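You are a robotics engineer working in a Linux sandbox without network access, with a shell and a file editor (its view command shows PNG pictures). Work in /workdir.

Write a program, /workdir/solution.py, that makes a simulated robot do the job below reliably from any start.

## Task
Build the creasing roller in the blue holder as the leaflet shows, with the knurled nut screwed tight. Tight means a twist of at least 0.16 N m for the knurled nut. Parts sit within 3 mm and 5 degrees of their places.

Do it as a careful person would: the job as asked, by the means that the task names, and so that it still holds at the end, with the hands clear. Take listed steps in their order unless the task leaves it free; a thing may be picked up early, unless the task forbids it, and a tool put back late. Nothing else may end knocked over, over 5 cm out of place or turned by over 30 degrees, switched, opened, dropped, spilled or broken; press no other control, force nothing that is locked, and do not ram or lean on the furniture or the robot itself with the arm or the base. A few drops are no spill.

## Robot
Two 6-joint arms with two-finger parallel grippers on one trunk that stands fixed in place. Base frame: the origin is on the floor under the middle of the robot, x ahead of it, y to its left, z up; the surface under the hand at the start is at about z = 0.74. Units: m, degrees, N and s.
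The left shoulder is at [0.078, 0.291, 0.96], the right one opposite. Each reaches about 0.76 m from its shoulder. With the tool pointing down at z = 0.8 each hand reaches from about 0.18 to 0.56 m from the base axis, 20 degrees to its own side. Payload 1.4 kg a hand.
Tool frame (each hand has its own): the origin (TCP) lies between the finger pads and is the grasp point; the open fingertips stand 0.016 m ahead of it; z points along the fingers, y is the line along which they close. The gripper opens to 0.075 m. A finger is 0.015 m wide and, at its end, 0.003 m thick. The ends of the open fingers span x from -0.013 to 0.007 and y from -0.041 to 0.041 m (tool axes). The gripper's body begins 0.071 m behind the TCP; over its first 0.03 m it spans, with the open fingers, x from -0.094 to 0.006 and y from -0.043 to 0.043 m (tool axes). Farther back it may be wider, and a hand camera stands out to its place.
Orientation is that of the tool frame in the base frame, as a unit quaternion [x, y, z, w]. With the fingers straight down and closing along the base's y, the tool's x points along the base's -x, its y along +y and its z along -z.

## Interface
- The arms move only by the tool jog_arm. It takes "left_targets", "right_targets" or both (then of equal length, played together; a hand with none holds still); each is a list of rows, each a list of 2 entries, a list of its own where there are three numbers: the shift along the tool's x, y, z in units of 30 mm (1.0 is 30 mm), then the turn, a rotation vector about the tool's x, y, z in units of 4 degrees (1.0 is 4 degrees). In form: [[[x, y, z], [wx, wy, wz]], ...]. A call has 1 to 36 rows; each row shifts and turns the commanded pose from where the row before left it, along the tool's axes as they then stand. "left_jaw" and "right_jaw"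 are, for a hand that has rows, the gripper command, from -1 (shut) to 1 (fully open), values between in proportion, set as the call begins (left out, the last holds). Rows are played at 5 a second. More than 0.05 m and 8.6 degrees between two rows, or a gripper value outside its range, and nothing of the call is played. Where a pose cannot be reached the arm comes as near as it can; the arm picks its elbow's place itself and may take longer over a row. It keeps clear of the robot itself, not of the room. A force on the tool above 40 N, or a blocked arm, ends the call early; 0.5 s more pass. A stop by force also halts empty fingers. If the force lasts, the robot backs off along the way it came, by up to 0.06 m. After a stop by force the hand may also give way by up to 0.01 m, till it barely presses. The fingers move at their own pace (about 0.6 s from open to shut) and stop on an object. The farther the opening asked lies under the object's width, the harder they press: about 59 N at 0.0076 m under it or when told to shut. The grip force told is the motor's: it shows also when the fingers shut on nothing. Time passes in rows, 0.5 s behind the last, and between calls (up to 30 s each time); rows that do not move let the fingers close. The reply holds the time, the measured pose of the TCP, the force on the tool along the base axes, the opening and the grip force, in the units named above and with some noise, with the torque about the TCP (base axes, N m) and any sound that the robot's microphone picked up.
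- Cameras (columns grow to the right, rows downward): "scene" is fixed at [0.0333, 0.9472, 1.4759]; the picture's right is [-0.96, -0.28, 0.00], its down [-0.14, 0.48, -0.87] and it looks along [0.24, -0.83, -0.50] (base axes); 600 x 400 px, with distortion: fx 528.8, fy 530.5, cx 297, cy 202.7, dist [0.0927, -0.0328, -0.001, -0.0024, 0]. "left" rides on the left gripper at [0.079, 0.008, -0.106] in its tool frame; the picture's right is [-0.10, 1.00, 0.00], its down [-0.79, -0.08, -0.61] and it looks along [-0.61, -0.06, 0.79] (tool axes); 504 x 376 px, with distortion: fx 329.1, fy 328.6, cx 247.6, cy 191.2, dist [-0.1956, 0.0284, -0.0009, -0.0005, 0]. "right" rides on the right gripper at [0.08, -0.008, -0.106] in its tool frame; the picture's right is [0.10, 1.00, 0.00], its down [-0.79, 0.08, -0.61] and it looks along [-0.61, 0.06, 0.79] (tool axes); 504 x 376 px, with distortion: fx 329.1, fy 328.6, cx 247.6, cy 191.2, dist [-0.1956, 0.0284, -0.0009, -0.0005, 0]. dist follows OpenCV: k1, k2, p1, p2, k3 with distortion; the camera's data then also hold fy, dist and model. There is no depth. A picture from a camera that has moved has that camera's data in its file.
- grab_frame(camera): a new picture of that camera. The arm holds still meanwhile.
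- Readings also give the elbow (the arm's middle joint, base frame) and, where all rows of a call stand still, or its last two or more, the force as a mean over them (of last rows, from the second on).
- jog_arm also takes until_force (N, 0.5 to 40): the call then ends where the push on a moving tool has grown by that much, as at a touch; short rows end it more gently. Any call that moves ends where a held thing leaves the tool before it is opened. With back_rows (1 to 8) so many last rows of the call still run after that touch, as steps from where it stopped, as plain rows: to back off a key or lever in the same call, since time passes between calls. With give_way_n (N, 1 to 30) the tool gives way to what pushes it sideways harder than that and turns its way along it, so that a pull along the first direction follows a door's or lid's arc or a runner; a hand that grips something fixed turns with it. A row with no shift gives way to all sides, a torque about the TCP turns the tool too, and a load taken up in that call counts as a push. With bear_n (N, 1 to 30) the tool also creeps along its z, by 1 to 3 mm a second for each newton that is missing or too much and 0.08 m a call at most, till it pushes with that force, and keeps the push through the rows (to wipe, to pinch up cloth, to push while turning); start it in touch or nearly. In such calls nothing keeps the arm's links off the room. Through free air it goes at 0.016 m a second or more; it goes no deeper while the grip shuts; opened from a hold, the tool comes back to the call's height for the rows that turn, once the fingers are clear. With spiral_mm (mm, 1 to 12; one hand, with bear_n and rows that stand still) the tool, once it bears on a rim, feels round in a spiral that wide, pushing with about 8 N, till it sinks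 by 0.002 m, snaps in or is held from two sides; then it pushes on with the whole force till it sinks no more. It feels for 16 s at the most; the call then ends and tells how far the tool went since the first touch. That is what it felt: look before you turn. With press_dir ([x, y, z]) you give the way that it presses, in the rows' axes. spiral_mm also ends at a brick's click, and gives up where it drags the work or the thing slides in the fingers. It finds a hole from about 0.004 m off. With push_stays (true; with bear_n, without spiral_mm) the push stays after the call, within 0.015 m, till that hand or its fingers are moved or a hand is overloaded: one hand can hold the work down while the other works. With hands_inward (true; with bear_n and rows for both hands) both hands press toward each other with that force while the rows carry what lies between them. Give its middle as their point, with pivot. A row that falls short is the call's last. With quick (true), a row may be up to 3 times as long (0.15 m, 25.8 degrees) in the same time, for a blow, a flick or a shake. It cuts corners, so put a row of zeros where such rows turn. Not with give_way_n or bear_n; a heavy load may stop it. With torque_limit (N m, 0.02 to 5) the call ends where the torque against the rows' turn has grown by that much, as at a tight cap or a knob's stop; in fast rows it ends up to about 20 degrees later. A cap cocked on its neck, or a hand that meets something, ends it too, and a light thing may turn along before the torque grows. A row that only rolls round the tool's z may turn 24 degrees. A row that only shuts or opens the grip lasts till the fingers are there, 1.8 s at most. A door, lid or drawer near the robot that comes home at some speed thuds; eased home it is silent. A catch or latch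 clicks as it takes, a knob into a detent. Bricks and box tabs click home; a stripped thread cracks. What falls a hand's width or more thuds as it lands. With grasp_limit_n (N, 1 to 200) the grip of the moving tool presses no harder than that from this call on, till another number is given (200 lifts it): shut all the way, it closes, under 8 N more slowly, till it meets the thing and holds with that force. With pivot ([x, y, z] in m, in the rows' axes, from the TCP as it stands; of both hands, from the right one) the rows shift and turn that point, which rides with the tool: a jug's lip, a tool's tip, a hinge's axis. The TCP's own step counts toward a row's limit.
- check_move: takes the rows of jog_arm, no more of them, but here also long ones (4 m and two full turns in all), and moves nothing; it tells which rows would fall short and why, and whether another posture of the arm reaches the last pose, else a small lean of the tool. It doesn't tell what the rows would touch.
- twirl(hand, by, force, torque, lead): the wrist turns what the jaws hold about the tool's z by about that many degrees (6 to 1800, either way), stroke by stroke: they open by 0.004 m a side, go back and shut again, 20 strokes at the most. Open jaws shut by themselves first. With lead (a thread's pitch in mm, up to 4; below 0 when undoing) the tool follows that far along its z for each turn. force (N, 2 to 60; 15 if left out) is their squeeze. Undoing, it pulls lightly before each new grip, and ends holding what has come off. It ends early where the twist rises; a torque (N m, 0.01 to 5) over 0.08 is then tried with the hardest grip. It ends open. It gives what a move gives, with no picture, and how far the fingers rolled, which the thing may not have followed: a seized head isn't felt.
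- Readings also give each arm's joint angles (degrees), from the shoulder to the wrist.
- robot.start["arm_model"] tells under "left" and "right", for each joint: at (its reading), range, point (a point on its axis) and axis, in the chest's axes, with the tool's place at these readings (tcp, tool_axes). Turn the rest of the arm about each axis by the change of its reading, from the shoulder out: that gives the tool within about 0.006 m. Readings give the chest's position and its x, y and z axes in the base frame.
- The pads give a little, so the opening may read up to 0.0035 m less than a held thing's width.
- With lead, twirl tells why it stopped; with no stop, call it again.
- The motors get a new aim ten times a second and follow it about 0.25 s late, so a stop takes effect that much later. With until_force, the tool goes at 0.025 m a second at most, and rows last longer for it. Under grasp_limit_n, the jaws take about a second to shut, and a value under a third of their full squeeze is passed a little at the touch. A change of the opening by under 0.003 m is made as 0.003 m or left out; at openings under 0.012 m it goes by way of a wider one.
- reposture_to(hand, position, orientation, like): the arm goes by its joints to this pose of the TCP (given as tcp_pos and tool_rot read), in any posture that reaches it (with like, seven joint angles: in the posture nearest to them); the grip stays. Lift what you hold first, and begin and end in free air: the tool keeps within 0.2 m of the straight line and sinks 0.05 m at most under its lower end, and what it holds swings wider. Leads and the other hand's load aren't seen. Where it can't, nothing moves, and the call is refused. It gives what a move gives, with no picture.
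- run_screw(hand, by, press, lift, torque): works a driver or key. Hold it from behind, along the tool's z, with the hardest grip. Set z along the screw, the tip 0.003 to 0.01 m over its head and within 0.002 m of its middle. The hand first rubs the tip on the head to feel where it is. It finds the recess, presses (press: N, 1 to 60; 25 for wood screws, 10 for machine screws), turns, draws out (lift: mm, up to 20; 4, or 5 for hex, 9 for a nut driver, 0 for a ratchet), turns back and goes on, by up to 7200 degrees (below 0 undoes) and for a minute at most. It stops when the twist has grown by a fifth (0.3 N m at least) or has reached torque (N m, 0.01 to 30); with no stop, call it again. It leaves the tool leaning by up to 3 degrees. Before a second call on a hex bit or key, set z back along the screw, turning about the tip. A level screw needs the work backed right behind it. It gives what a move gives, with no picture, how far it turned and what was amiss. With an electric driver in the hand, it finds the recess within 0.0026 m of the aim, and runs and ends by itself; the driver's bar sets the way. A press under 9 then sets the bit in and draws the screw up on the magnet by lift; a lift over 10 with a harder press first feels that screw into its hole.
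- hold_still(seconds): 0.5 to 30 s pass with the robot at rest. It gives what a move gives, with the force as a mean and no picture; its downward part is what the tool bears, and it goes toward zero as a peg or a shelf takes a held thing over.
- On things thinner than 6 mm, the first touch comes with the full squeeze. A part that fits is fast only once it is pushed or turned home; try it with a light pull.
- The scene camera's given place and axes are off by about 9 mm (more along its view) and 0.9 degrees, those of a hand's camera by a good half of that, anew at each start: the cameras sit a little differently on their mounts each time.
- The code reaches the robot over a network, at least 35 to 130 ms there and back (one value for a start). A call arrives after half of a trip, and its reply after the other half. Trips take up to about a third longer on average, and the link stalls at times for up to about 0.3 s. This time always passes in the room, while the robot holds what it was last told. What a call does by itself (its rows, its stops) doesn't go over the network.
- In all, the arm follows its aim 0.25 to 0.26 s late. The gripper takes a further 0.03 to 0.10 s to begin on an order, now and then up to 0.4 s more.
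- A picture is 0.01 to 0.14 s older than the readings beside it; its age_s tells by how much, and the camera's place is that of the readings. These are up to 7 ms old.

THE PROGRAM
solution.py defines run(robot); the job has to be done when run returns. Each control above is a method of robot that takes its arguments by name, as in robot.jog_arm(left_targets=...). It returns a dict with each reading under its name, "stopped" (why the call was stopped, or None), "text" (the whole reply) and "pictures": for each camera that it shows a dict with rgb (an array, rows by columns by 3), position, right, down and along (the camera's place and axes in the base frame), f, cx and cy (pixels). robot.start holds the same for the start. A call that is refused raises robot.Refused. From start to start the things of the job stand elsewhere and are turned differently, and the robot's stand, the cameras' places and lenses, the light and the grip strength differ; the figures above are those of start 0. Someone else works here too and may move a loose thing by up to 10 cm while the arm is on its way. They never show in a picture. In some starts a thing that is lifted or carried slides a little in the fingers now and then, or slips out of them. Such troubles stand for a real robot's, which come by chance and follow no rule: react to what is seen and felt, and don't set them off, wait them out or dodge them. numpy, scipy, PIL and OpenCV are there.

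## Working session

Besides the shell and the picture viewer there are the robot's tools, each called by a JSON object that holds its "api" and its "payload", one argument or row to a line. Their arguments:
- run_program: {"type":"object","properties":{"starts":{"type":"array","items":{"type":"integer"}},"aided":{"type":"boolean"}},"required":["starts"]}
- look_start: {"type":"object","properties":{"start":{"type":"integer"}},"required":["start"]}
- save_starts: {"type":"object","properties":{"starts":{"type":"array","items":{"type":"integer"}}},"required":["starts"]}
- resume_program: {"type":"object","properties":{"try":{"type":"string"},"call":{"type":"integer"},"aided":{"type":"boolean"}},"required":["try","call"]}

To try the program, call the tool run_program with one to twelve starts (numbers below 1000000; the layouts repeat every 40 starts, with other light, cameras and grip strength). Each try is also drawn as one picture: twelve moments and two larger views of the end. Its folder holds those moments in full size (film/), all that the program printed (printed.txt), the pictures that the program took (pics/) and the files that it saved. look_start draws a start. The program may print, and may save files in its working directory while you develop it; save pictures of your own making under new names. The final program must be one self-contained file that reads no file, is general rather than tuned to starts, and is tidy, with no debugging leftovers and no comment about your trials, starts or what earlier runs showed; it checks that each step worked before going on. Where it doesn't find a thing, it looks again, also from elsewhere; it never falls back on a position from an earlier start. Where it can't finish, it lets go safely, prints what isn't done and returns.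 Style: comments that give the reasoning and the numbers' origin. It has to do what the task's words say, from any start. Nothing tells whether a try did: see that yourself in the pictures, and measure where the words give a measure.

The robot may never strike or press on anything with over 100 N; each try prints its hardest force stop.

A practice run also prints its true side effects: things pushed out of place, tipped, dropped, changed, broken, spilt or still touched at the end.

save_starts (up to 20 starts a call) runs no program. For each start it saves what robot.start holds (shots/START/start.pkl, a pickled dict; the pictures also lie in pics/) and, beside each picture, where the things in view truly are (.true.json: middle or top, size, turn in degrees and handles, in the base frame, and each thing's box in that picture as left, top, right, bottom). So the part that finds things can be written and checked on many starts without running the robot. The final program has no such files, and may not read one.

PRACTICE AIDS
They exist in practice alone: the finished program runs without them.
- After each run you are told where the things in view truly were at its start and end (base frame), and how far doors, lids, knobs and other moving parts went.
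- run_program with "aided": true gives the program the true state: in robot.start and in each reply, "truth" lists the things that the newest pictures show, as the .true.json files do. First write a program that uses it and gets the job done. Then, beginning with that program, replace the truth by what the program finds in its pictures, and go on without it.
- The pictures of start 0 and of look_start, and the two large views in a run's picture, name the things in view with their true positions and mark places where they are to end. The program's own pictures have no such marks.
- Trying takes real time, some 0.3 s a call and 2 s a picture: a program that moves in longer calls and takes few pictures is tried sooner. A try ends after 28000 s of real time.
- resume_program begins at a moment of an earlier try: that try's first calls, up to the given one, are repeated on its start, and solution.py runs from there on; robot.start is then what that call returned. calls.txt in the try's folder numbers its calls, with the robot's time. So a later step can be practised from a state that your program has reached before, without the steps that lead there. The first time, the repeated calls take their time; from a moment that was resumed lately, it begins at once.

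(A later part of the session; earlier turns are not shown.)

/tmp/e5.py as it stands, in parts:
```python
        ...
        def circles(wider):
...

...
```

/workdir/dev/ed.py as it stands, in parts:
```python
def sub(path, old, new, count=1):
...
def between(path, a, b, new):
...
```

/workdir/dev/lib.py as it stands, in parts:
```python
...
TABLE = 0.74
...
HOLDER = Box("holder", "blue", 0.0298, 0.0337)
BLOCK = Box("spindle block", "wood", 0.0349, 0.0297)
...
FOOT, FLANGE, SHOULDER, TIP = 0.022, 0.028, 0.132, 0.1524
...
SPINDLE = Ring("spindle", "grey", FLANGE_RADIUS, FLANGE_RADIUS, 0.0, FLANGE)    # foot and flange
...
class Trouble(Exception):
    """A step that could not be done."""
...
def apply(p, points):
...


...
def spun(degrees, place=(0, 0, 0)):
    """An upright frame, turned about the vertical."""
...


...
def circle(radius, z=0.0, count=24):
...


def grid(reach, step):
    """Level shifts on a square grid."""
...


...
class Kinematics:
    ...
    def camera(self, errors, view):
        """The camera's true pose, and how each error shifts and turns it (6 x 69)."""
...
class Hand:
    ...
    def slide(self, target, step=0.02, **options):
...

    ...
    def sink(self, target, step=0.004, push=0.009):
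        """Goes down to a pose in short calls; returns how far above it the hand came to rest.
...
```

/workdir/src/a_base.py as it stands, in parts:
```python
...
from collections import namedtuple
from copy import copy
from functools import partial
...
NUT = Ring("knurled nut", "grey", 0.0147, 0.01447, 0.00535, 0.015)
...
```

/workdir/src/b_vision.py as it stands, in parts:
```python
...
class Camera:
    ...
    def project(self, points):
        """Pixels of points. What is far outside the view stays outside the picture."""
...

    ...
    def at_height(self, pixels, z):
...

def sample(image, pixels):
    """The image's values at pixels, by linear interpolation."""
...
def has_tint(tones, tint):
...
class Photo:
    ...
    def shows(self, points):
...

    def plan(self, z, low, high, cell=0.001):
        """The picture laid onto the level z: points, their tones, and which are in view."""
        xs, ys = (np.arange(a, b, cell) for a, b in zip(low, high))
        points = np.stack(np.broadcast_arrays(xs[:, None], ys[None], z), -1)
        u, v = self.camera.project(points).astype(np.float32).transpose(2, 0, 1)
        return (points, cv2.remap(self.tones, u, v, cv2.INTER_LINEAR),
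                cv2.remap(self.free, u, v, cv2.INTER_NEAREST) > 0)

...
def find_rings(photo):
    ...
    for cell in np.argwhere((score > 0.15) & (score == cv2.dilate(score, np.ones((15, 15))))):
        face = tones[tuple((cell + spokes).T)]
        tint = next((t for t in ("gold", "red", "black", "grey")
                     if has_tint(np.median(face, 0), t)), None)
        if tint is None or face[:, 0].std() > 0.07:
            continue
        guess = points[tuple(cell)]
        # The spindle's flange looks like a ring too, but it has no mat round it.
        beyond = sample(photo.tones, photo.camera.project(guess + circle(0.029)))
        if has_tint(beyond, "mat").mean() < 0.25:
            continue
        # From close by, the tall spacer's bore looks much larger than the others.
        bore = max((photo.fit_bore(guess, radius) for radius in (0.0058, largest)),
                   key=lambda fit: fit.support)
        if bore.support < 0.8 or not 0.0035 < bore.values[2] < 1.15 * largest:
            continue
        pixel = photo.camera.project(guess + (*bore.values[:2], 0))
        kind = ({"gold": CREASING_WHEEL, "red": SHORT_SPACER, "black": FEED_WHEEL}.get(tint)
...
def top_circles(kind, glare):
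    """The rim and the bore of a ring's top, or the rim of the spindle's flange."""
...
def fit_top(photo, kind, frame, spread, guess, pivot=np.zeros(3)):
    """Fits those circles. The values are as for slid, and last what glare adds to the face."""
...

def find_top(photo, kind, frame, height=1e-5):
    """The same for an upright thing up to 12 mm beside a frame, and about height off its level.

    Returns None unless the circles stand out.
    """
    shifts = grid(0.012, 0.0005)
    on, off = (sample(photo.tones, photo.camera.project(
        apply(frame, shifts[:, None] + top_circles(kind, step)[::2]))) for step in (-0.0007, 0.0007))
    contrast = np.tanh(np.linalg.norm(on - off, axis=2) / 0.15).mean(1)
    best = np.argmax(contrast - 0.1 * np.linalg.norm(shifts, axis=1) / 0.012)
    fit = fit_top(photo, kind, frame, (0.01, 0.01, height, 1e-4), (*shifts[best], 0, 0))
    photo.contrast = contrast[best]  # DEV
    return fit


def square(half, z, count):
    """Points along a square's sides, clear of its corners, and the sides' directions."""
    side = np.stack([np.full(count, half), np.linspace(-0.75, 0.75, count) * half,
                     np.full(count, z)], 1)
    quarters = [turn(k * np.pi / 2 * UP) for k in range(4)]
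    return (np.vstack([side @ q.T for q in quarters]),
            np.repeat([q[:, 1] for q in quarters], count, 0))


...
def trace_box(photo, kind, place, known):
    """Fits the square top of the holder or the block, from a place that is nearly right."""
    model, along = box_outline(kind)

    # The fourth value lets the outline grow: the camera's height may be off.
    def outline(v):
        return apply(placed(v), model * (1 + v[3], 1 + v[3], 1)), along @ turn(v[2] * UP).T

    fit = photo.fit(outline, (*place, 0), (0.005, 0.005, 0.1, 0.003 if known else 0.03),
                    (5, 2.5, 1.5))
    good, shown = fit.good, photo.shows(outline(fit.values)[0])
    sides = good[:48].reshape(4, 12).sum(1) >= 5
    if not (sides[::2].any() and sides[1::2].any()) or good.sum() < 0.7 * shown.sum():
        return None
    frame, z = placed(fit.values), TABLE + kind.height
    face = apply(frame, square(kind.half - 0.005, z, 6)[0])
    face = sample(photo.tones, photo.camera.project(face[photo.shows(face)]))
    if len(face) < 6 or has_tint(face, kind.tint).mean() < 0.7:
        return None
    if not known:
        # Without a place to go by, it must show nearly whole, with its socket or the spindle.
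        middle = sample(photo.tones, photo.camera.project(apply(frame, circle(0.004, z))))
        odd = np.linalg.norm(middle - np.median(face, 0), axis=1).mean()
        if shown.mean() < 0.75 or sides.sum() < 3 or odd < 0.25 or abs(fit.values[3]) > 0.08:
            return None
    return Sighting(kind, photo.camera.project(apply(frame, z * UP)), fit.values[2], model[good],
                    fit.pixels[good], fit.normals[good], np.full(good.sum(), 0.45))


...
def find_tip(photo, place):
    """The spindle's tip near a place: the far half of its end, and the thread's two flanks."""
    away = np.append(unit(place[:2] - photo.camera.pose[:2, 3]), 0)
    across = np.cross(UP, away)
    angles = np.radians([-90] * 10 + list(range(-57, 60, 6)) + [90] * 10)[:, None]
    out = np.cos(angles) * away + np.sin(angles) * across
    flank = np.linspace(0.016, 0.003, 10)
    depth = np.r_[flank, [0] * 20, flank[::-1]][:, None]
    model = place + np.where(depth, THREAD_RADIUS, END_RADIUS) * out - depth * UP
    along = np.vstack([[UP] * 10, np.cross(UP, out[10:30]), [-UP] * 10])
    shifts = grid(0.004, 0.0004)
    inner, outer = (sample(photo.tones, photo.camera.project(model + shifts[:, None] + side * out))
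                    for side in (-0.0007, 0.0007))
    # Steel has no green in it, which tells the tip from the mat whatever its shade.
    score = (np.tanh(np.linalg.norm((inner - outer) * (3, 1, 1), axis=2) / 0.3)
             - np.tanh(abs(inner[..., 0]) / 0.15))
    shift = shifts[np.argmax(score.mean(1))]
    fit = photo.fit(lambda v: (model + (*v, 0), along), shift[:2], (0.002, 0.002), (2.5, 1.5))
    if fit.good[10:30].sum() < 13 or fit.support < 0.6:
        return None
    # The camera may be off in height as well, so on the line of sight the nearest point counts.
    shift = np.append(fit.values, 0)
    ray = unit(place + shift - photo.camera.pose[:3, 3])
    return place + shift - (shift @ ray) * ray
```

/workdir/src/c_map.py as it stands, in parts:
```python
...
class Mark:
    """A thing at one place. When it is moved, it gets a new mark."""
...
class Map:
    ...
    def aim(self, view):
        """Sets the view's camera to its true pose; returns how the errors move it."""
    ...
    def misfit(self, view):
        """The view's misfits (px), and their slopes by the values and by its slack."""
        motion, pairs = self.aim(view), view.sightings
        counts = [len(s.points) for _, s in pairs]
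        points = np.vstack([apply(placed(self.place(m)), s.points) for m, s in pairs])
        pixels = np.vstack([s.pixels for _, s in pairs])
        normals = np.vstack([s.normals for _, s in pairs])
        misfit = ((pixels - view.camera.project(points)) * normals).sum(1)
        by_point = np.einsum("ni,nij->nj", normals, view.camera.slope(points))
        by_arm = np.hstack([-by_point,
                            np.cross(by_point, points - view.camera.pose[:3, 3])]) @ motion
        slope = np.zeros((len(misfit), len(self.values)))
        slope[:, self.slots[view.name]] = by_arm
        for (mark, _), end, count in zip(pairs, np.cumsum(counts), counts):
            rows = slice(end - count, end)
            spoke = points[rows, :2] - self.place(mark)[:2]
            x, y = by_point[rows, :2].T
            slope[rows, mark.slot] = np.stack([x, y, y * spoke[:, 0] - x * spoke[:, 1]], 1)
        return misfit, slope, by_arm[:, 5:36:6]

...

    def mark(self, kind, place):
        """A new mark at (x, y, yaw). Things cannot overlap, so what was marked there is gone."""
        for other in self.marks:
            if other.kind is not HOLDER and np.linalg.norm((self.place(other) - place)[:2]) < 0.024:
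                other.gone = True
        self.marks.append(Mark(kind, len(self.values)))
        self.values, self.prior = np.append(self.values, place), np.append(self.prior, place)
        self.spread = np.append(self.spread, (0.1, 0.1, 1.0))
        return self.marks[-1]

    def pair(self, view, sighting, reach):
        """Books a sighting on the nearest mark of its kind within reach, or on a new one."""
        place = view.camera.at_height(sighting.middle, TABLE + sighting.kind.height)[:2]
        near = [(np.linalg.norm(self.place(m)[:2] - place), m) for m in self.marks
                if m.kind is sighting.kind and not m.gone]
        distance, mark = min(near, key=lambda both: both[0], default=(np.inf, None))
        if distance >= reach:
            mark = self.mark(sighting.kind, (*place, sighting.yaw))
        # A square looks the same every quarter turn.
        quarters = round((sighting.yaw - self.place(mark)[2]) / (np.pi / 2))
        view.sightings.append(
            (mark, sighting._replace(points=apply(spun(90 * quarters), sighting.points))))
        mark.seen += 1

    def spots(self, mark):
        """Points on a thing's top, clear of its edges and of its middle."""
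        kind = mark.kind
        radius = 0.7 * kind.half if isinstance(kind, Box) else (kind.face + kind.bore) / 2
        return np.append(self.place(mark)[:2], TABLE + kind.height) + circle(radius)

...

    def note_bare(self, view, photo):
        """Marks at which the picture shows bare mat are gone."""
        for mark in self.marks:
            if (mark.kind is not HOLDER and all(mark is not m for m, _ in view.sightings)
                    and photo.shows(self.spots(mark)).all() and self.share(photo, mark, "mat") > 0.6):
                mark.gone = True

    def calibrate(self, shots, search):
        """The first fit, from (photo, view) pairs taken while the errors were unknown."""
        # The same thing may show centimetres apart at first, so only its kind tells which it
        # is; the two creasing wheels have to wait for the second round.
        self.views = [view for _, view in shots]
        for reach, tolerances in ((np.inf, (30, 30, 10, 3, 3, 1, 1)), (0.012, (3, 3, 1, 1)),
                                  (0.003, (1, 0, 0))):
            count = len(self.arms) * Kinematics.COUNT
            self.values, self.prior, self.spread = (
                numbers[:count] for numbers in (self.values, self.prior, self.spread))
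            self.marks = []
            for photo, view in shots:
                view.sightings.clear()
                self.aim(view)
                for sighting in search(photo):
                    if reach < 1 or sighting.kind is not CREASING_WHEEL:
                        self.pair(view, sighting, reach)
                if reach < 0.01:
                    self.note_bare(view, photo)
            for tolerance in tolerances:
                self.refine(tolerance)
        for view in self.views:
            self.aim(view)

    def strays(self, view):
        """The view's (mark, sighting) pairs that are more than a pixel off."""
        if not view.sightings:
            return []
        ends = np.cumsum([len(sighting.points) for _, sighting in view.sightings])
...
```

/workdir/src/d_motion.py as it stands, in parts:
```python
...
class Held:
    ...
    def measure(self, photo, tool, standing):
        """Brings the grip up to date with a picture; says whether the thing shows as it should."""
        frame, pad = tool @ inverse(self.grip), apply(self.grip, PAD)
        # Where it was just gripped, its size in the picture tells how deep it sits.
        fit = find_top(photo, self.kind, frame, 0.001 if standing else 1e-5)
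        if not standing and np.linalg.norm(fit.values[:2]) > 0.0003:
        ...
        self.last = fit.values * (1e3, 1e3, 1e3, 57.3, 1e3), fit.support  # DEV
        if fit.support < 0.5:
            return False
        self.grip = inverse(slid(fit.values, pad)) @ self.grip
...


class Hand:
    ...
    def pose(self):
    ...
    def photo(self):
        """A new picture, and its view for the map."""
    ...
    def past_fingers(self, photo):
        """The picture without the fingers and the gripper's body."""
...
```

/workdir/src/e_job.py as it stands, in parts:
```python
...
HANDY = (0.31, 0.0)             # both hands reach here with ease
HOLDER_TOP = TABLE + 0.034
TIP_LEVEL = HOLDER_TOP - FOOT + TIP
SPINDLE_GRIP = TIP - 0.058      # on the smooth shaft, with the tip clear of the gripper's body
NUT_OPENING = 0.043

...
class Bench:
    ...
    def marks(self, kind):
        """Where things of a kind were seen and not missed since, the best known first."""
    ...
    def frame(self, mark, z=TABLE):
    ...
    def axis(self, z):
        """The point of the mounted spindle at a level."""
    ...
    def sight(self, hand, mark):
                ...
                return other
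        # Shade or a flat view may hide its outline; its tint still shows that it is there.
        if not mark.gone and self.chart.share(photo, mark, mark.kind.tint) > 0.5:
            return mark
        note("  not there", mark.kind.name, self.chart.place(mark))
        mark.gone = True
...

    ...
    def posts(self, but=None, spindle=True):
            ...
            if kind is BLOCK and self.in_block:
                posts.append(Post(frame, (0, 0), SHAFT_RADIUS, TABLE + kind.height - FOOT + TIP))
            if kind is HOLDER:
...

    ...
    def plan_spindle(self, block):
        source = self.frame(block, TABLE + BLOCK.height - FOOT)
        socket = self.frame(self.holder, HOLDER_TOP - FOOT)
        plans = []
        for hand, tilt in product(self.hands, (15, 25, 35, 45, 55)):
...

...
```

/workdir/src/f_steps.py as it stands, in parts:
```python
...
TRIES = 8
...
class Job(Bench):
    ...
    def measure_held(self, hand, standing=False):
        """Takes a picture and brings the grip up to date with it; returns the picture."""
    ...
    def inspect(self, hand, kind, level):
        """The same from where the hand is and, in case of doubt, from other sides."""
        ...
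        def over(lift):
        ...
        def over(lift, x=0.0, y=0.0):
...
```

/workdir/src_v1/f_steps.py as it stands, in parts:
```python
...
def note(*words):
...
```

```bash
cd /workdir; cat src/f_steps.py; cat src/z_dev.py; cat dev/main.py; cat dev/final.py; cat dev/ed.py; cat dev/scan.sh
```

```text
# ----------------------------------------------------------------------------------------
# The job itself.
# ----------------------------------------------------------------------------------------
BACK = pose((-0.05, 0, 0.03))   # the way by which open fingers leave the spindle
TRIES = 8
# A bore catches the tip from 1.4 mm (nut) or 2.5 mm off. If that fails twice, the aim is varied
# in steps of that size, most along the camera's view (x), where it is least sure.
AIMS = np.array([(0, 0), (0, 0), (-1, 0), (1, 0), (0, 0), (0, 1), (0, -1), (-2, 0), (2, 0)])
# A hand that leans by more than 30 degrees sees too little of the bore in its fingers to aim
# it. A ring that needs such a lean, or one toward the robot, is first put down elsewhere.
DIRECT_TILTS = (10, 15, 20, 0, 25, 30)
ALL_TILTS = (10, 0, 20, -10, 30, 35, -20, 40, 45, 50)


class Job(Bench):

    # -- Holding ---------------------------------------------------------------------------

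    def measure_held(self, hand, standing=False):
        """Takes a picture and brings the grip up to date with it; returns the picture."""
        photo, held = self.look(hand), hand.held
        seen = held.measure(photo, hand.tool_in(photo), standing)
        note("  held", *held.last, "at", (hand.pose @ inverse(held.grip))[:3, 3] * 1e3, truth(self, held.kind.name))
        if not seen:
            raise Askew("the %s sits badly in the fingers" % held.kind.name)
        return photo

    def grasp(self, hand, kind, frame, width):
        """Shuts the fingers on a thing that stands at a frame; says whether they have it."""
        hand.jaws(0)
        note("  grasp", hand.opening)
        # The pads give, so the opening reads about 1 mm less than the width.
        if abs(hand.opening + 0.001 - width) > 0.003:
            return False
        hand.held = Held(kind, inverse(frame) @ hand.pose, hand.opening)
        try:
            if kind is SPINDLE or frame[2, :3] @ hand.pose[:3, 2] < -np.cos(np.radians(33)):
                self.measure_held(hand, standing=True)
        except Askew:
            return False
        return True

    def set_down(self, hand, spot, yaw):
        """Stands what the hand holds on the mat."""
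        held = hand.held
        self.travel(hand, spun(yaw, spot + 0.04 * UP) @ held.grip)
        hand.slide(spun(yaw, spot + 0.015 * UP) @ held.grip, 0.008)
        hand.sink(spun(yaw, spot - 0.01 * UP) @ held.grip, push=0.007)
        hand.jaws(held.width + 0.02)
        hand.slide(raised(hand.pose, 0.05), 0.01)
        self.look(hand)

    def empty_hands(self):
        for hand in self.hands:
            if hand.held:
                hand.slide(raised(hand.pose, 0.02), 0.005)
                spot = self.free_spot(HANDY)
                self.set_down(hand, spot, hand.bearing(spot))

    def sits(self, hand, kind, level):
        """Whether a picture shows a part's top round the spindle, with its bottom at a level."""
        photo = hand.past_fingers(self.look(hand))
        middle = self.axis(level + kind.height)
        toward = unit((photo.camera.pose[:3, 3] - middle) * (1, 1, 0))
        face = np.vstack([circle(0.0085), circle(kind.radius - 0.004)])
        # The shaft hides a strip of the far half.
        face = face[(face @ toward > 0) | (abs(face @ np.cross(UP, toward)) > 0.008)]
        points = middle + face + np.vstack([np.zeros(3), circle(0.002, count=8)])[:, None]
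        shown = photo.shows(points)
        tinted = has_tint(sample(photo.tones, photo.camera.project(points)), kind.tint) & shown
        shares = tinted.sum(1) / np.maximum(shown.sum(1), len(face) / 2)
        note("  sits", kind.name, round(shares.max(), 2), round(shown.mean(), 2), truth(self, kind.name))
        return shares.max() > 0.75

    def inspect(self, hand, kind, level):
        """The same from where the hand is and, in case of doubt, from other sides."""
        if self.sits(hand, kind, level):
            return True
        spot = self.axis(level + kind.height + 0.05)
        for offset in (0, 35, -35):
            target = spun(hand.bearing(spot) + offset, spot) @ pose((-0.07, 0, 0)) @ holding(25, 0)
            if hand.reach(target, hand.arm.zero) is not None:
                self.travel(hand, target)
                if self.sits(hand, kind, level):
                    return True
        return False

    # -- The spindle -----------------------------------------------------------------------

    def take_spindle(self):
        """Draws the spindle out of its block; returns the plan."""
        near, level = self.axis(TABLE), TABLE + BLOCK.height - FOOT
        for _ in range(TRIES):
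            block = self.find(BLOCK, near)
            near, plan = self.chart.place(block), self.plan_spindle(block)
            if plan is None:
                raise Trouble("no hand can take the spindle to the holder")
            hand = plan.hand
            note("spindle", hand.name, round(plan.cost, 2), plan.tilt)

            def source():
                return self.frame(block, level) @ spun(plan.pick)

            hand.jaws(plan.opening)
            self.travel(hand, source() @ BACK @ plan.grip)
            block = self.sight(hand, block)
            if not block:
                continue
            hand.slide(raised(source(), 0.008) @ plan.grip, 0.01)
            block = self.sight(hand, block)
            if block:
                hand.sink(source() @ plan.grip)
                hand.settle(source() @ plan.grip, 0.0007, 0.002)
                # The block is loose, and may shift a little in the grip and again in the lift.
                block = self.chart.mark(BLOCK, self.chart.place(block))
                if self.grasp(hand, SPINDLE, source(), 2 * SHAFT_RADIUS) and self.draw(hand, block):
                    return plan
                hand.jaws(plan.opening)
            hand.slide(hand.pose @ inverse(plan.grip) @ BACK @ plan.grip)
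        raise Trouble("the spindle could not be gripped")

    def draw(self, hand, block):
        """Lifts the gripped spindle clear of its block; says whether it has come along."""
        start = hand.pose
        self.chart.mark(BLOCK, self.chart.place(block))
        try:
            if not hand.slide(raised(start, 0.045), 0.004):
                raise Askew("the spindle sticks in its block")
            self.measure_held(hand)
        except Askew:
            hand.sink(start)
            return False
        except Slipped:
            return False
        self.in_block = False
        return True

    def mount_spindle(self):
        plan = self.take_spindle()
        hand, held = plan.hand, plan.hand.held

        def over(lift):
            return self.frame(self.holder, HOLDER_TOP - FOOT + lift) @ spun(plan.place) @ held.grip

        self.travel(hand, over(FOOT + 0.028))
        for _ in range(TRIES):
            self.measure_held(hand)
            hand.slide(over(FOOT + 0.012), 0.005)
            hand.sink(over(FOOT + 0.003))
            self.measure_held(hand)
            hand.settle(over(FOOT + 0.003), 0.0004, 0.0025)
            note("  aimed", gap(over(0), hand.pose)[:3] * 1e3)
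            rest = hand.sink(over(FOOT - 0.008), 0.003)
            if rest > 0.004:
                hand.feel(0.003)
                rest = -gap(hand.pose, over(FOOT - 0.008))[2]
                note("  felt", rest * 1e3)
            if rest < 0.004 and hand.sink(over(-0.001), 0.005) < 0.005:
                break
            hand.slide(raised(hand.pose, 0.02), 0.005)
        else:
            raise Trouble("the spindle's foot would not go into the socket")
        hand.jaws(plan.opening)
        hand.slide(over(0) @ inverse(held.grip) @ BACK @ held.grip, 0.01)
        self.built = [(FLANGE_RADIUS, HOLDER_TOP - FOOT + FLANGE), (SHAFT_RADIUS, TIP_LEVEL)]
        if not self.inspect(hand, SPINDLE, HOLDER_TOP - FOOT):
            raise Trouble("the spindle does not stand in the holder")

    # -- The rings -------------------------------------------------------------------------

    def pick(self, mark, plan):
        """Takes a ring off the mat; says whether the hand has it."""
        hand, kind = plan.hand, mark.kind

        def source():
            return spun(plan.pick, self.frame(mark)[:3, 3])

        def clear():
            return mark and self.stance(hand, source(), plan.grip, (0,), plan.opening - 0.002,
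                                        self.posts(mark)) is not None

        hand.jaws(plan.opening)
        self.travel(hand, raised(source(), 0.05) @ plan.grip)
        mark = self.sight(hand, mark)
        if not clear():
            return False
        hand.slide(raised(source(), kind.height / 2 + 0.012) @ plan.grip, 0.008)
        mark = self.sight(hand, mark)
        if clear():
            hand.sink(source() @ plan.grip, 0.008)
            hand.settle(source() @ plan.grip, 0.001, 0.002)
            mark.gone = True
            if not self.grasp(hand, kind, source(), 2 * kind.radius):
                hand.jaws(plan.opening)
        hand.slide(raised(hand.pose, max(TABLE + 0.06 - hand.pose[2, 3], 0.001)), 0.01)
        return hand.held is not None

    def fetch(self, kind, near):
        """Gets a ring into a hand that can bring it over the spindle; returns the plan."""
        failed = []
        for _ in range(TRIES):
            mark = self.find(kind, near)
            near, spot = self.chart.place(mark), None
            # A lean of the hand that has failed twice is not tried again.
            direct, other = ([tilt for tilt in tilts if failed.count(tilt) < 2]
                             for tilts in (DIRECT_TILTS, ALL_TILTS))
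            plan = self.plan_ring(mark, self.axis(TIP_LEVEL), (0.022, -0.05), direct)
            if plan is None:
                spot = self.free_spot(HANDY)
                plan = self.plan_ring(mark, spot, (0.04, 0), other)
            if plan is None:
                raise Trouble("no hand can get at the %s" % kind.name)
            note(kind.name, plan.hand.name, round(plan.cost, 2), plan.tilt, spot)
            if not self.pick(mark, plan):
                failed.append(plan.tilt)
            elif spot is None:
                return plan
            else:
                self.set_down(plan.hand, spot, plan.place)
                near = spot
        raise Trouble("the %s could not be gripped" % kind.name)

    def thread_on(self, plan, level):
        """Brings the held ring over the tip and down the spindle, as near to a level as it goes."""
        hand, held = plan.hand, plan.hand.held
        kind, tip = held.kind, self.axis(TIP_LEVEL)
        aside = kind.radius + 0.018

        def over(lift, x=0.0, y=0.0):
            return spun(plan.place, tip) @ pose((x, y, lift)) @ held.grip

        self.travel(hand, over(0.022, y=aside))
        for attempt, aim in enumerate(AIMS * (kind.bore - END_RADIUS)):
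            if attempt % 3 == 0:
                # From beside it, one picture shows both the ring and the tip.
                for side in (aside, -aside):
                    hand.slide(over(0.022, y=side), 0.01)
                    seen = find_tip(hand.past_fingers(self.measure_held(hand)), self.axis(TIP_LEVEL))
                    note("  tip", seen is not None, seen is not None and (seen - self.axis(TIP_LEVEL)) * 1e3, self.axis(TIP_LEVEL) * 1e3, truth(self, "spindle"))
                    if seen is not None:
                        tip = seen
                        break
                hand.slide(over(0.022), 0.01)
            hand.slide(over(0.013, *aim), 0.005)
            hand.sink(over(0.005, *aim))
            self.measure_held(hand)
            hand.settle(over(0.003, *aim), 0.0005, 0.0015)
            note("  aimed", gap(over(0), hand.pose)[:3] * 1e3)
            if hand.sink(over(-0.009, *aim), 0.003) < 0.004:
                break
            note("  on the tip")
            hand.slide(over(0.022), 0.005)
        else:
            raise Askew("the %s would not go over the tip" % kind.name)
        # The tip must stay 5 mm short of the gripper's body; the ring slides the rest.
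        depth = min(TIP_LEVEL - level - 0.001,
                    apply(held.grip, PAD)[2] - 0.076 / held.grip[2, 2] - 0.011)
        rest = hand.sink(over(-min(depth, 0.03)), 0.005), hand.sink(over(-depth), 0.012)
        note("  down", np.array(rest) * 1e3, round(depth, 4))
        hand.jaws(2 * kind.radius + 0.016)
        hand.slide(hand.pose @ inverse(held.grip) @ BACK @ held.grip, 0.01)

    def stack(self, kind):
        level = TIP_LEVEL - NUT_ENTRY if kind is NUT else self.built[-2][1]
        near = HANDY
        for _ in range(TRIES):
            try:
                self.empty_hands()
                plan = self.fetch(kind, near)
                self.thread_on(plan, level)
                if not self.inspect(plan.hand, kind, level):
                    raise Trouble("the %s has not gone down to its place" % kind.name)
                break
            except Askew as trouble:
                print("Trying again: %s." % trouble)
            except Slipped as slip:
                print("Trying again: %s." % slip)
                note(slip)
                hand, near = slip.hand, slip.hand.pose[:3, 3]
                hand.jaws(WIDE)
                hand.slide(raised(hand.pose, 0.03), 0.01)
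                # It may have fallen right onto the spindle.
                if (np.linalg.norm((near - self.axis(TIP_LEVEL))[:2]) < 0.03
                        and self.inspect(hand, kind, level)):
                    break
        else:
            raise Trouble("%d tries were not enough" % TRIES)
        self.built.insert(-1, (kind.radius, level + kind.height))

    # -- The nut ---------------------------------------------------------------------------

    def screw_nut(self):
        hand, grip, first, last = self.plan_strokes()
        note("strokes", hand.name, round(np.degrees(np.arcsin(grip[0, 2]))), first, last)
        seat, turned, snug = self.built[-3][1], 0.0, False

        def at(yaw, lift=0.0):
            level = max(TIP_LEVEL - NUT_ENTRY - PITCH * turned / 360, seat)
            return spun(yaw, self.axis(TIP_LEVEL) + (level + lift - TIP_LEVEL) * UP) @ grip

        def yaw_now():
            frame = hand.pose @ inverse(grip)
            return np.degrees(np.arctan2(frame[1, 0], frame[0, 0]))

        middle = (first + last) / 2
        hand.jaws(NUT_OPENING)
        self.travel(hand, at(middle, 0.03))
        self.look(hand)
        hand.slide(at(middle, 0.008), 0.008)
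        hand.sink(at(middle))
        # The nut has about six turns to go, and up to one more before its thread takes.
        while turned < 10 * 360:
            yaws = np.linspace(yaw_now(), first, int(abs(first - yaw_now()) / 7) + 2)
            hand.follow([hand.pose] + [at(yaw) for yaw in yaws[1:]])
            self.look(hand)
            hand.settle(at(first), 0.001, 0.0015, 3)
            hand.jaws(0)
            if abs(hand.opening - 2 * NUT.radius) > 0.003:
                raise Trouble("the fingers missed the nut")
            if snug and self.tighten(hand, [at(yaw) for yaw in np.arange(first, last, -2)[:36]]):
                break
            if not snug:
                # Aiming 2 mm low presses the nut into its thread with about 2 N.
                snug = not hand.follow([at(first)] + [at(yaw, -0.002 - PITCH * (first - yaw) / 360)
                                                      for yaw in np.arange(first - 6, last - 1, -6)],
                                       torque_limit=0.2)
            else:
                snug = False
            note("  stroke", round(turned), round(yaw_now()), gap(at(yaw_now()), hand.pose)[:3] * 1e3,
                 hand.reply[hand.name + "_ft_torque"], snug, truth(self, NUT.name))
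            turned += first - yaw_now()
            hand.jaws(NUT_OPENING)
        else:
            raise Trouble("the nut turns without getting tight")
        hand.jaws(NUT_OPENING)
        hand.slide(raised(hand.pose, 0.03), 0.01)
        if not self.inspect(hand, NUT, seat):
            raise Trouble("the nut is stiff, but not down on the collar")

    def tighten(self, hand, poses):
        """Turns on in small steps; says whether the twist has passed 0.16 N m for sure."""
        twists = []
        for step in zip(poses, poses[1:]):
            hand.follow(step)
            twists.append(hand.reply[hand.name + "_ft_torque"][2])
            if twists[-1] > 0.42:
                break
        note("  twists", twists)
        # The wrist's friction adds up to 0.1 N m to the reading.
        return len(twists) > 1 and np.mean(twists[-2:]) > 0.16 + 0.1

    def let_go(self):
        """Leaves nothing in the fingers, and both hands out of the way."""
        self.empty_hands()
        for hand in self.hands:
            hand.jaws(min(hand.opening + 0.012, WIDE))
            self.park(hand)


def run(robot):
    job = Job(robot)
    steps = [("look the bench over", job.survey),
             ("put the spindle into the holder", job.mount_spindle),
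             *[("put the %s on" % kind.name, partial(job.stack, kind)) for kind in (*STACK, NUT)],
             ("screw the nut tight", job.screw_nut),
             ("take the hands away", job.let_go)]
    for number, (name, step) in enumerate(steps):
        try:
            step()
            mark_step(job, number)
        except (Trouble, robot.Refused) as trouble:
            print("Could not %s: %s." % (name, trouble))
            print("Not done: %s." % "; ".join(name for name, _ in steps[number:]))
            try:
                job.let_go()
            except (Trouble, robot.Refused) as trouble:
                print("Could not take the hands away: %s." % trouble)
            return
    print("The creasing roller is built and its nut is tight.")


# DEV ONLY
NOTES = []
ROBOT = [None]


def note(*words):
    with open("notes.txt", "a") as f:
        print(len(getattr(ROBOT[0], "log", [0])) - 1, *words, file=f)


def truth(job, name):
    name = {"spindle": "steel spindle"}.get(name, name)
    return [(t["centre"], t["tilt"], t["yaw"]) for t in getattr(ROBOT[0], "truth", None) or [] if t["name"] == name]


def mark_step(job, number):
    import pickle
    robot = job.hands[0].robot
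    for h in job.hands:
        h.robot = None
    pickle.dump(job, open("job_%d.pkl" % number, "wb"))
    for h in job.hands:
        h.robot = robot
    note("checkpoint", number, robot.log[-1][2].get("clock"))
import sys; sys.path.insert(0,'/workdir/dev')
import lib
from tap import *
def run(robot):
    robot=Tap(robot); lib.ROBOT[0]=robot
    try: lib.run(robot)
    finally: robot.save()
"""lib.py without the dev notes -> /workdir/dev/final_solution.py"""
import ast,glob,re
src=''.join(open(f).read() for f in sorted(glob.glob('/workdir/src/[a-y]_*.py')))
tree=ast.parse(src); drop=set()
def dev(n):
    if isinstance(n,ast.Expr) and isinstance(n.value,ast.Call) and getattr(n.value.func,'id','') in('note','mark_step'): return True
    return isinstance(n,ast.If) and not n.orelse and all(map(dev,n.body))
for n in ast.walk(tree):
    if dev(n): drop|=set(range(n.lineno,n.end_lineno+1))
out=''.join(l for i,l in enumerate(src.splitlines(True),1) if i not in drop and not l.rstrip().endswith('# DEV'))
assert not re.search(r'\bnote\(|\btruth\(|DEV',out); ast.parse(out)
open('/workdir/dev/final_solution.py','w').write(out); print(out.count('\n'),'lines; longest',max(map(len,out.split('\n'))))
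def sub(path, old, new, count=1):
    path='/workdir/src/'+path
    s=open(path).read()
    assert s.count(old)>=1,(path,old)
    open(path,'w').write(s.replace(old,new,count))
def between(path, a, b, new):
    path='/workdir/src/'+path
    s=open(path).read(); i=s.index(a); j=s.index(b,i) if b else len(s)
    open(path,'w').write(s[:i]+new+s[j:])
#!/bin/bash
# scan.sh RUNPREFIX
cd /workdir/runs
for k in "on the tip" stray "not there" hunting slipped felt "tip False"; do grep -H "$k" $1*/notes.txt | sed 's/\/notes.txt//' | cut -c1-110; done
grep -H "stopped" $1*/notes.txt | grep -v "torque grew" | cut -c1-150
python - $1 <<'P'
import sys,re,glob
for f in sorted(glob.glob(sys.argv[1]+'*/notes.txt')):
    for l in open(f):
        m=re.match(r'(\d+)\s+held \[([^\]]*)\] ([0-9.]+)',l)
        if m:
            v=list(map(float,m.group(2).split()))
            if abs(v[2])>0.3 or float(m.group(3))<0.7: print(f[:-10],l[:190].rstrip())
        m=re.match(r'\d+\s+sits [a-z ]+([0-9.]+)',l)
        if m and float(m.group(1))<0.9: print(f[:-10],l[:100].rstrip())
        m=re.match(r'\d+\s+down \[([^\]]*)\]',l)
        if m and max(map(float,m.group(1).split()))>2: print(f[:-10],l[:100].rstrip())
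        if re.match(r'\d+ [a-z ]+ (left|right) .*\[',l): print(f[:-10],l[:100].rstrip())
P
```

```bash
cd /workdir; cp -r src src_v4; cat > /tmp/e1.py <<'E'
import sys; sys.path.insert(0,'/workdir/dev')
from ed import *
between('b_vision.py','def find_top(','def square(','''def find_top(photo, kind, frame, height=1e-5):
    """The same for an upright thing up to 12 mm beside a frame, and about height off its level.

    The fit's support is over 0.65 where the thing is, and under 0.6 on bare mat or another part.
    """
    shifts = grid(0.012, 0.0005)
    inner, outer = (apply(frame, shifts[:, None] + top_circles(kind, step)[::2])
                    for step in (-0.0007, 0.0007))
    contrast = np.tanh(np.linalg.norm(photo.tones_at(inner) - photo.tones_at(outer), axis=2) / 0.15)
    best = np.argmax(contrast.mean(1) - 0.1 * np.linalg.norm(shifts, axis=1) / 0.012)
    return fit_top(photo, kind, frame, (0.01, 0.01, height, 1e-4), (*shifts[best], 0, 0))


''')
sub('b_vision.py','''    def plan(self, z, low''','''    def tones_at(self, points):
        return sample(self.tones, self.camera.project(points))

    def plan(self, z, low''')
sub('b_vision.py','''        beyond = sample(photo.tones, photo.camera.project(guess + circle(0.029)))
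        if has_tint(beyond, "mat").mean() < 0.25:''','''        if has_tint(photo.tones_at(guess + circle(0.029)), "mat").mean() < 0.25:''')
sub('b_vision.py','sample(photo.tones, photo.camera.project(face[photo.shows(face)]))','photo.tones_at(face[photo.shows(face)])')
sub('b_vision.py','sample(photo.tones, photo.camera.project(apply(frame, circle(0.004, z))))','photo.tones_at(apply(frame, circle(0.004, z)))')
sub('b_vision.py','''    inner, outer = (sample(photo.tones, photo.camera.project(model + shifts[:, None] + side * out))
                    for side in (-0.0007, 0.0007))''','''    inner, outer = (photo.tones_at(model + shifts[:, None] + side * out)
                    for side in (-0.0007, 0.0007))''')
sub('f_steps.py','has_tint(sample(photo.tones, photo.camera.project(points)), kind.tint)','has_tint(photo.tones_at(points), kind.tint)')
sub('d_motion.py','if fit.support < 0.5:','if fit.support < 0.55:')

between('c_map.py','    def mark(self, kind, place):','        # A square looks','''    def mark(self, kind, place):
        """A new mark at (x, y, yaw)."""
        self.marks.append(Mark(kind, len(self.values)))
        self.values, self.prior = np.append(self.values, place), np.append(self.prior, place)
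        self.spread = np.append(self.spread, (0.1, 0.1, 1.0))
        return self.marks[-1]

    def confirm(self, mark):
        """Things cannot overlap, so what else was marked where this one lies is gone."""
        for other in self.marks:
            if (other is not mark and other.kind is not HOLDER
                    and np.linalg.norm((self.place(other) - self.place(mark))[:2]) < 0.024):
                other.gone = True
        return mark

    def renew(self, mark, shift=(0, 0)):
        """A new mark for a thing that may have shifted, so that earlier pictures don't hold it."""
        return self.confirm(self.mark(mark.kind, self.place(mark) + (*shift, 0)))

    def pair(self, view, sighting, reach):
        """Books a sighting on the nearest mark of its kind within reach, or on a new one."""
        place = view.camera.at_height(sighting.middle, TABLE + sighting.kind.height)[:2]
        near = [(np.linalg.norm(self.place(m)[:2] - place), m) for m in self.marks
                if m.kind is sighting.kind and not m.gone]
        distance, mark = min(near, key=lambda both: both[0], default=(np.inf, None))
        if distance >= reach:
            mark = self.mark(sighting.kind, (*place, sighting.yaw))
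''')
between('c_map.py','    def spots(self, mark):','    def calibrate(','''    def note_bare(self, view, photo):
        """Marks at which the picture shows bare mat are gone."""
        for mark in self.marks:
            kind = mark.kind
            if kind is HOLDER or any(mark is seen for seen, _ in view.sightings):
                continue
            radius = 0.7 * kind.half if kind is BLOCK else (kind.face + kind.bore) / 2
            top = np.append(self.place(mark)[:2], TABLE + kind.height) + circle(radius)
            if photo.shows(top).all() and has_tint(photo.tones_at(top), "mat").mean() > 0.6:
                mark.gone = True

''')
sub('c_map.py','''        for view in self.views:
            self.aim(view)
''','''        for view in self.views:
            self.aim(view)
        # Where pictures disagree on what lies at a place, the most of them are believed.
        for mark in sorted(self.marks, key=lambda m: -m.seen):
            if not mark.gone:
                self.confirm(mark)
''')
sub('c_map.py','''        self.aim(view)
        self.note_bare(view, photo)
''','''        for mark, _ in view.sightings:
            self.confirm(mark)
        self.aim(view)
        self.note_bare(view, photo)
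''')
between('e_job.py','        # Shade or a flat view may','        note("  not there"','''        # Shade or a flat view may hide it from the search, but not from one who knows its circles.
        kind, level = (SPINDLE, BLOCK_LEVEL) if mark.kind is BLOCK else (mark.kind, TABLE)
        fit = find_top(hand.past_fingers(photo), kind, pose(self.frame(mark, level)[:3, 3]))
        note("  second sight", mark.kind.name, mark.gone, fit.support, fit.values * 1e3)
        if not mark.gone and fit.support > 0.68:
            return self.chart.renew(mark, fit.values[:2])
''')
sub('e_job.py','''HOLDER_TOP = TABLE + 0.034
TIP_LEVEL = HOLDER_TOP - FOOT + TIP
''','''HOLDER_TOP = TABLE + 0.034
BLOCK_LEVEL, SOCKET_LEVEL = TABLE + BLOCK.height - FOOT, HOLDER_TOP - FOOT      # of the foot's end
TIP_LEVEL = SOCKET_LEVEL + TIP
''')
sub('e_job.py','TABLE + kind.height - FOOT + TIP','BLOCK_LEVEL + TIP')
sub('e_job.py','''        source = self.frame(block, TABLE + BLOCK.height - FOOT)
        socket = self.frame(self.holder, HOLDER_TOP - FOOT)
''','''        source, socket = self.frame(block, BLOCK_LEVEL), self.frame(self.holder, SOCKET_LEVEL)
''')
sub('f_steps.py','near, level = self.axis(TABLE), TABLE + BLOCK.height - FOOT','near = self.axis(TABLE)')
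sub('f_steps.py','self.frame(block, level) @ spun(plan.pick)','self.frame(block, BLOCK_LEVEL) @ spun(plan.pick)')
sub('f_steps.py','HOLDER_TOP - FOOT','SOCKET_LEVEL',10)
sub('f_steps.py','block = self.chart.mark(BLOCK, self.chart.place(block))','block = self.chart.renew(block)')
sub('f_steps.py','        self.chart.mark(BLOCK, self.chart.place(block))','        self.chart.renew(block)')
sub('f_steps.py','''                raise Trouble("no hand can take the spindle to the holder")
''','''                # Something beyond the table may have looked like it.
                block.gone = True
                continue
''')
sub('f_steps.py','''                raise Trouble("no hand can get at the %s" % kind.name)
''','''                # Something beyond the table may have looked like it.
                mark.gone = True
                continue
''')
E
python /tmp/e1.py && bash dev/build.sh && grep -n "chart.mark(\|\.share\|\.spots" src/*.py; cat dev/t_survey.py | head -50
```

```text
import sys,time; sys.path.insert(0,'/workdir/dev')
import lib; from lib import *
from tap import *
lib.note=lambda *w: None
def survey(run):
    r=Replay(run); lib.ROBOT[0]=r; J=Job(r); shots=[]
    # feed the logged calls straight in
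    for n,k,rep in r.all[1:]:
        if n=='jog_arm':
            for h in J.hands:
                if h.name+'_targets' in k: h.read(rep)
        elif n=='grab_frame':
            h=[h for h in J.hands if h.name==k['camera']][0]
            class One:
                def grab_frame(s,camera): return rep
            h.robot=One(); p,v=J.shoot(h); shots.append((h.past_fingers(p),v))
            if len(shots)==14: break
    J.chart.calibrate(shots,J.search); return J,r
if __name__=='__main__':
  for run in sys.argv[1:]:
    t0=time.time(); J,r=survey(run); T=r.start['truth']; 
    for n,k,rep in r.all[1:31]: T=T+[t for t in rep.get('truth') or [] if not any(np.allclose(t['centre'],u['centre'],atol=0.003) for u in T)]
    E=[]
    for m in J.chart.marks:
        c=[t for t in T if t['name']==m.kind.name]
        if c and not m.gone:
            d=[J.chart.place(m)[:2]-t['centre'][:2] for t in c]; E.append(min(d,key=np.linalg.norm))
    E=np.array(E)*1e3; raw=[]
    for v in J.chart.views:
        if v.sightings:
            s=v.slack.copy(); v.slack[:]=0; raw.append(np.sqrt(np.mean(J.chart.misfit(v)[0]**2))); v.slack[:]=s
    print(run,sorted((m.seen,m.kind.name[:9]) for m in J.chart.marks if not m.gone)[:3],len(J.chart.marks),'mean',np.median(E,0),'spread',np.median(abs(E-np.median(E,0)),0),'raw %.2f %.2f'%(np.median(raw),max(raw)),*[np.degrees(J.chart.errors(n)[Kinematics.ZERO])[3:] for n in J.chart.arms],'%.0fs'%(time.time()-t0),flush=True)
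```

```bash
cd /workdir; cat > /tmp/e2.py <<'E'
import sys; sys.path.insert(0,'/workdir/dev')
from ed import *
sub('f_steps.py','''        if not self.inspect(hand, NUT, seat):
''','''        if turned < 4.5 * 360 or not self.inspect(hand, NUT, seat):
''')
sub('f_steps.py','''        for _ in range(TRIES):
            self.measure_held(hand)
            hand.slide(over(FOOT + 0.012), 0.005)
            hand.sink(over(FOOT + 0.003))
            self.measure_held(hand)
''','''        for _ in range(TRIES):
            # A spindle cannot be stood on the mat, so if it shows badly, touch has to do.
            with suppress(Askew):
                self.measure_held(hand)
            hand.slide(over(FOOT + 0.012), 0.005)
            hand.sink(over(FOOT + 0.003))
            with suppress(Askew):
                self.measure_held(hand)
''')
sub('a_base.py','from copy import copy','from contextlib import suppress\nfrom copy import copy')
E
python /tmp/e2.py && bash dev/build.sh && cp dev/main.py solution.py; cd /tmp; timeout 500 python /tmp/s1.py 032_start214 032_start217 032_start220 031_start210 2>&1 | cut -c1-250
```

```text
032_start214 [(4, 'long spac'), (5, 'spindle b'), (6, 'short spa')] 9 mean [-1.16 -0.76] spread [0.32 0.22] raw 0.19 0.32 [-0.13 -0.71 -0.54] [ 0.42 -1.39 -2.49] 21s
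032_start217 [(4, 'long spac'), (4, 'spindle b'), (5, 'feed whee')] 9 mean [-0.2   1.15] spread [0.11 0.29] raw 0.18 0.25 [-1.9  -0.73  2.68] [ 0.19 -2.49  1.98] 21s
032_start220 [(4, 'long spac'), (4, 'short spa'), (5, 'creasing ')] 9 mean [-1.83  0.5 ] spread [0.43 0.38] raw 0.31 0.63 [-0.48 -0.2  -2.  ] [7.5  0.   0.53] 22s
031_start210 [(3, 'knurled n'), (5, 'creasing '), (6, 'short spa')] 10 mean [0.5  1.75] spread [0.3  0.31] raw 0.19 0.40 [ 1.99 -1.36 -2.61] [-0.29 -2.12  1.37] 22s
```

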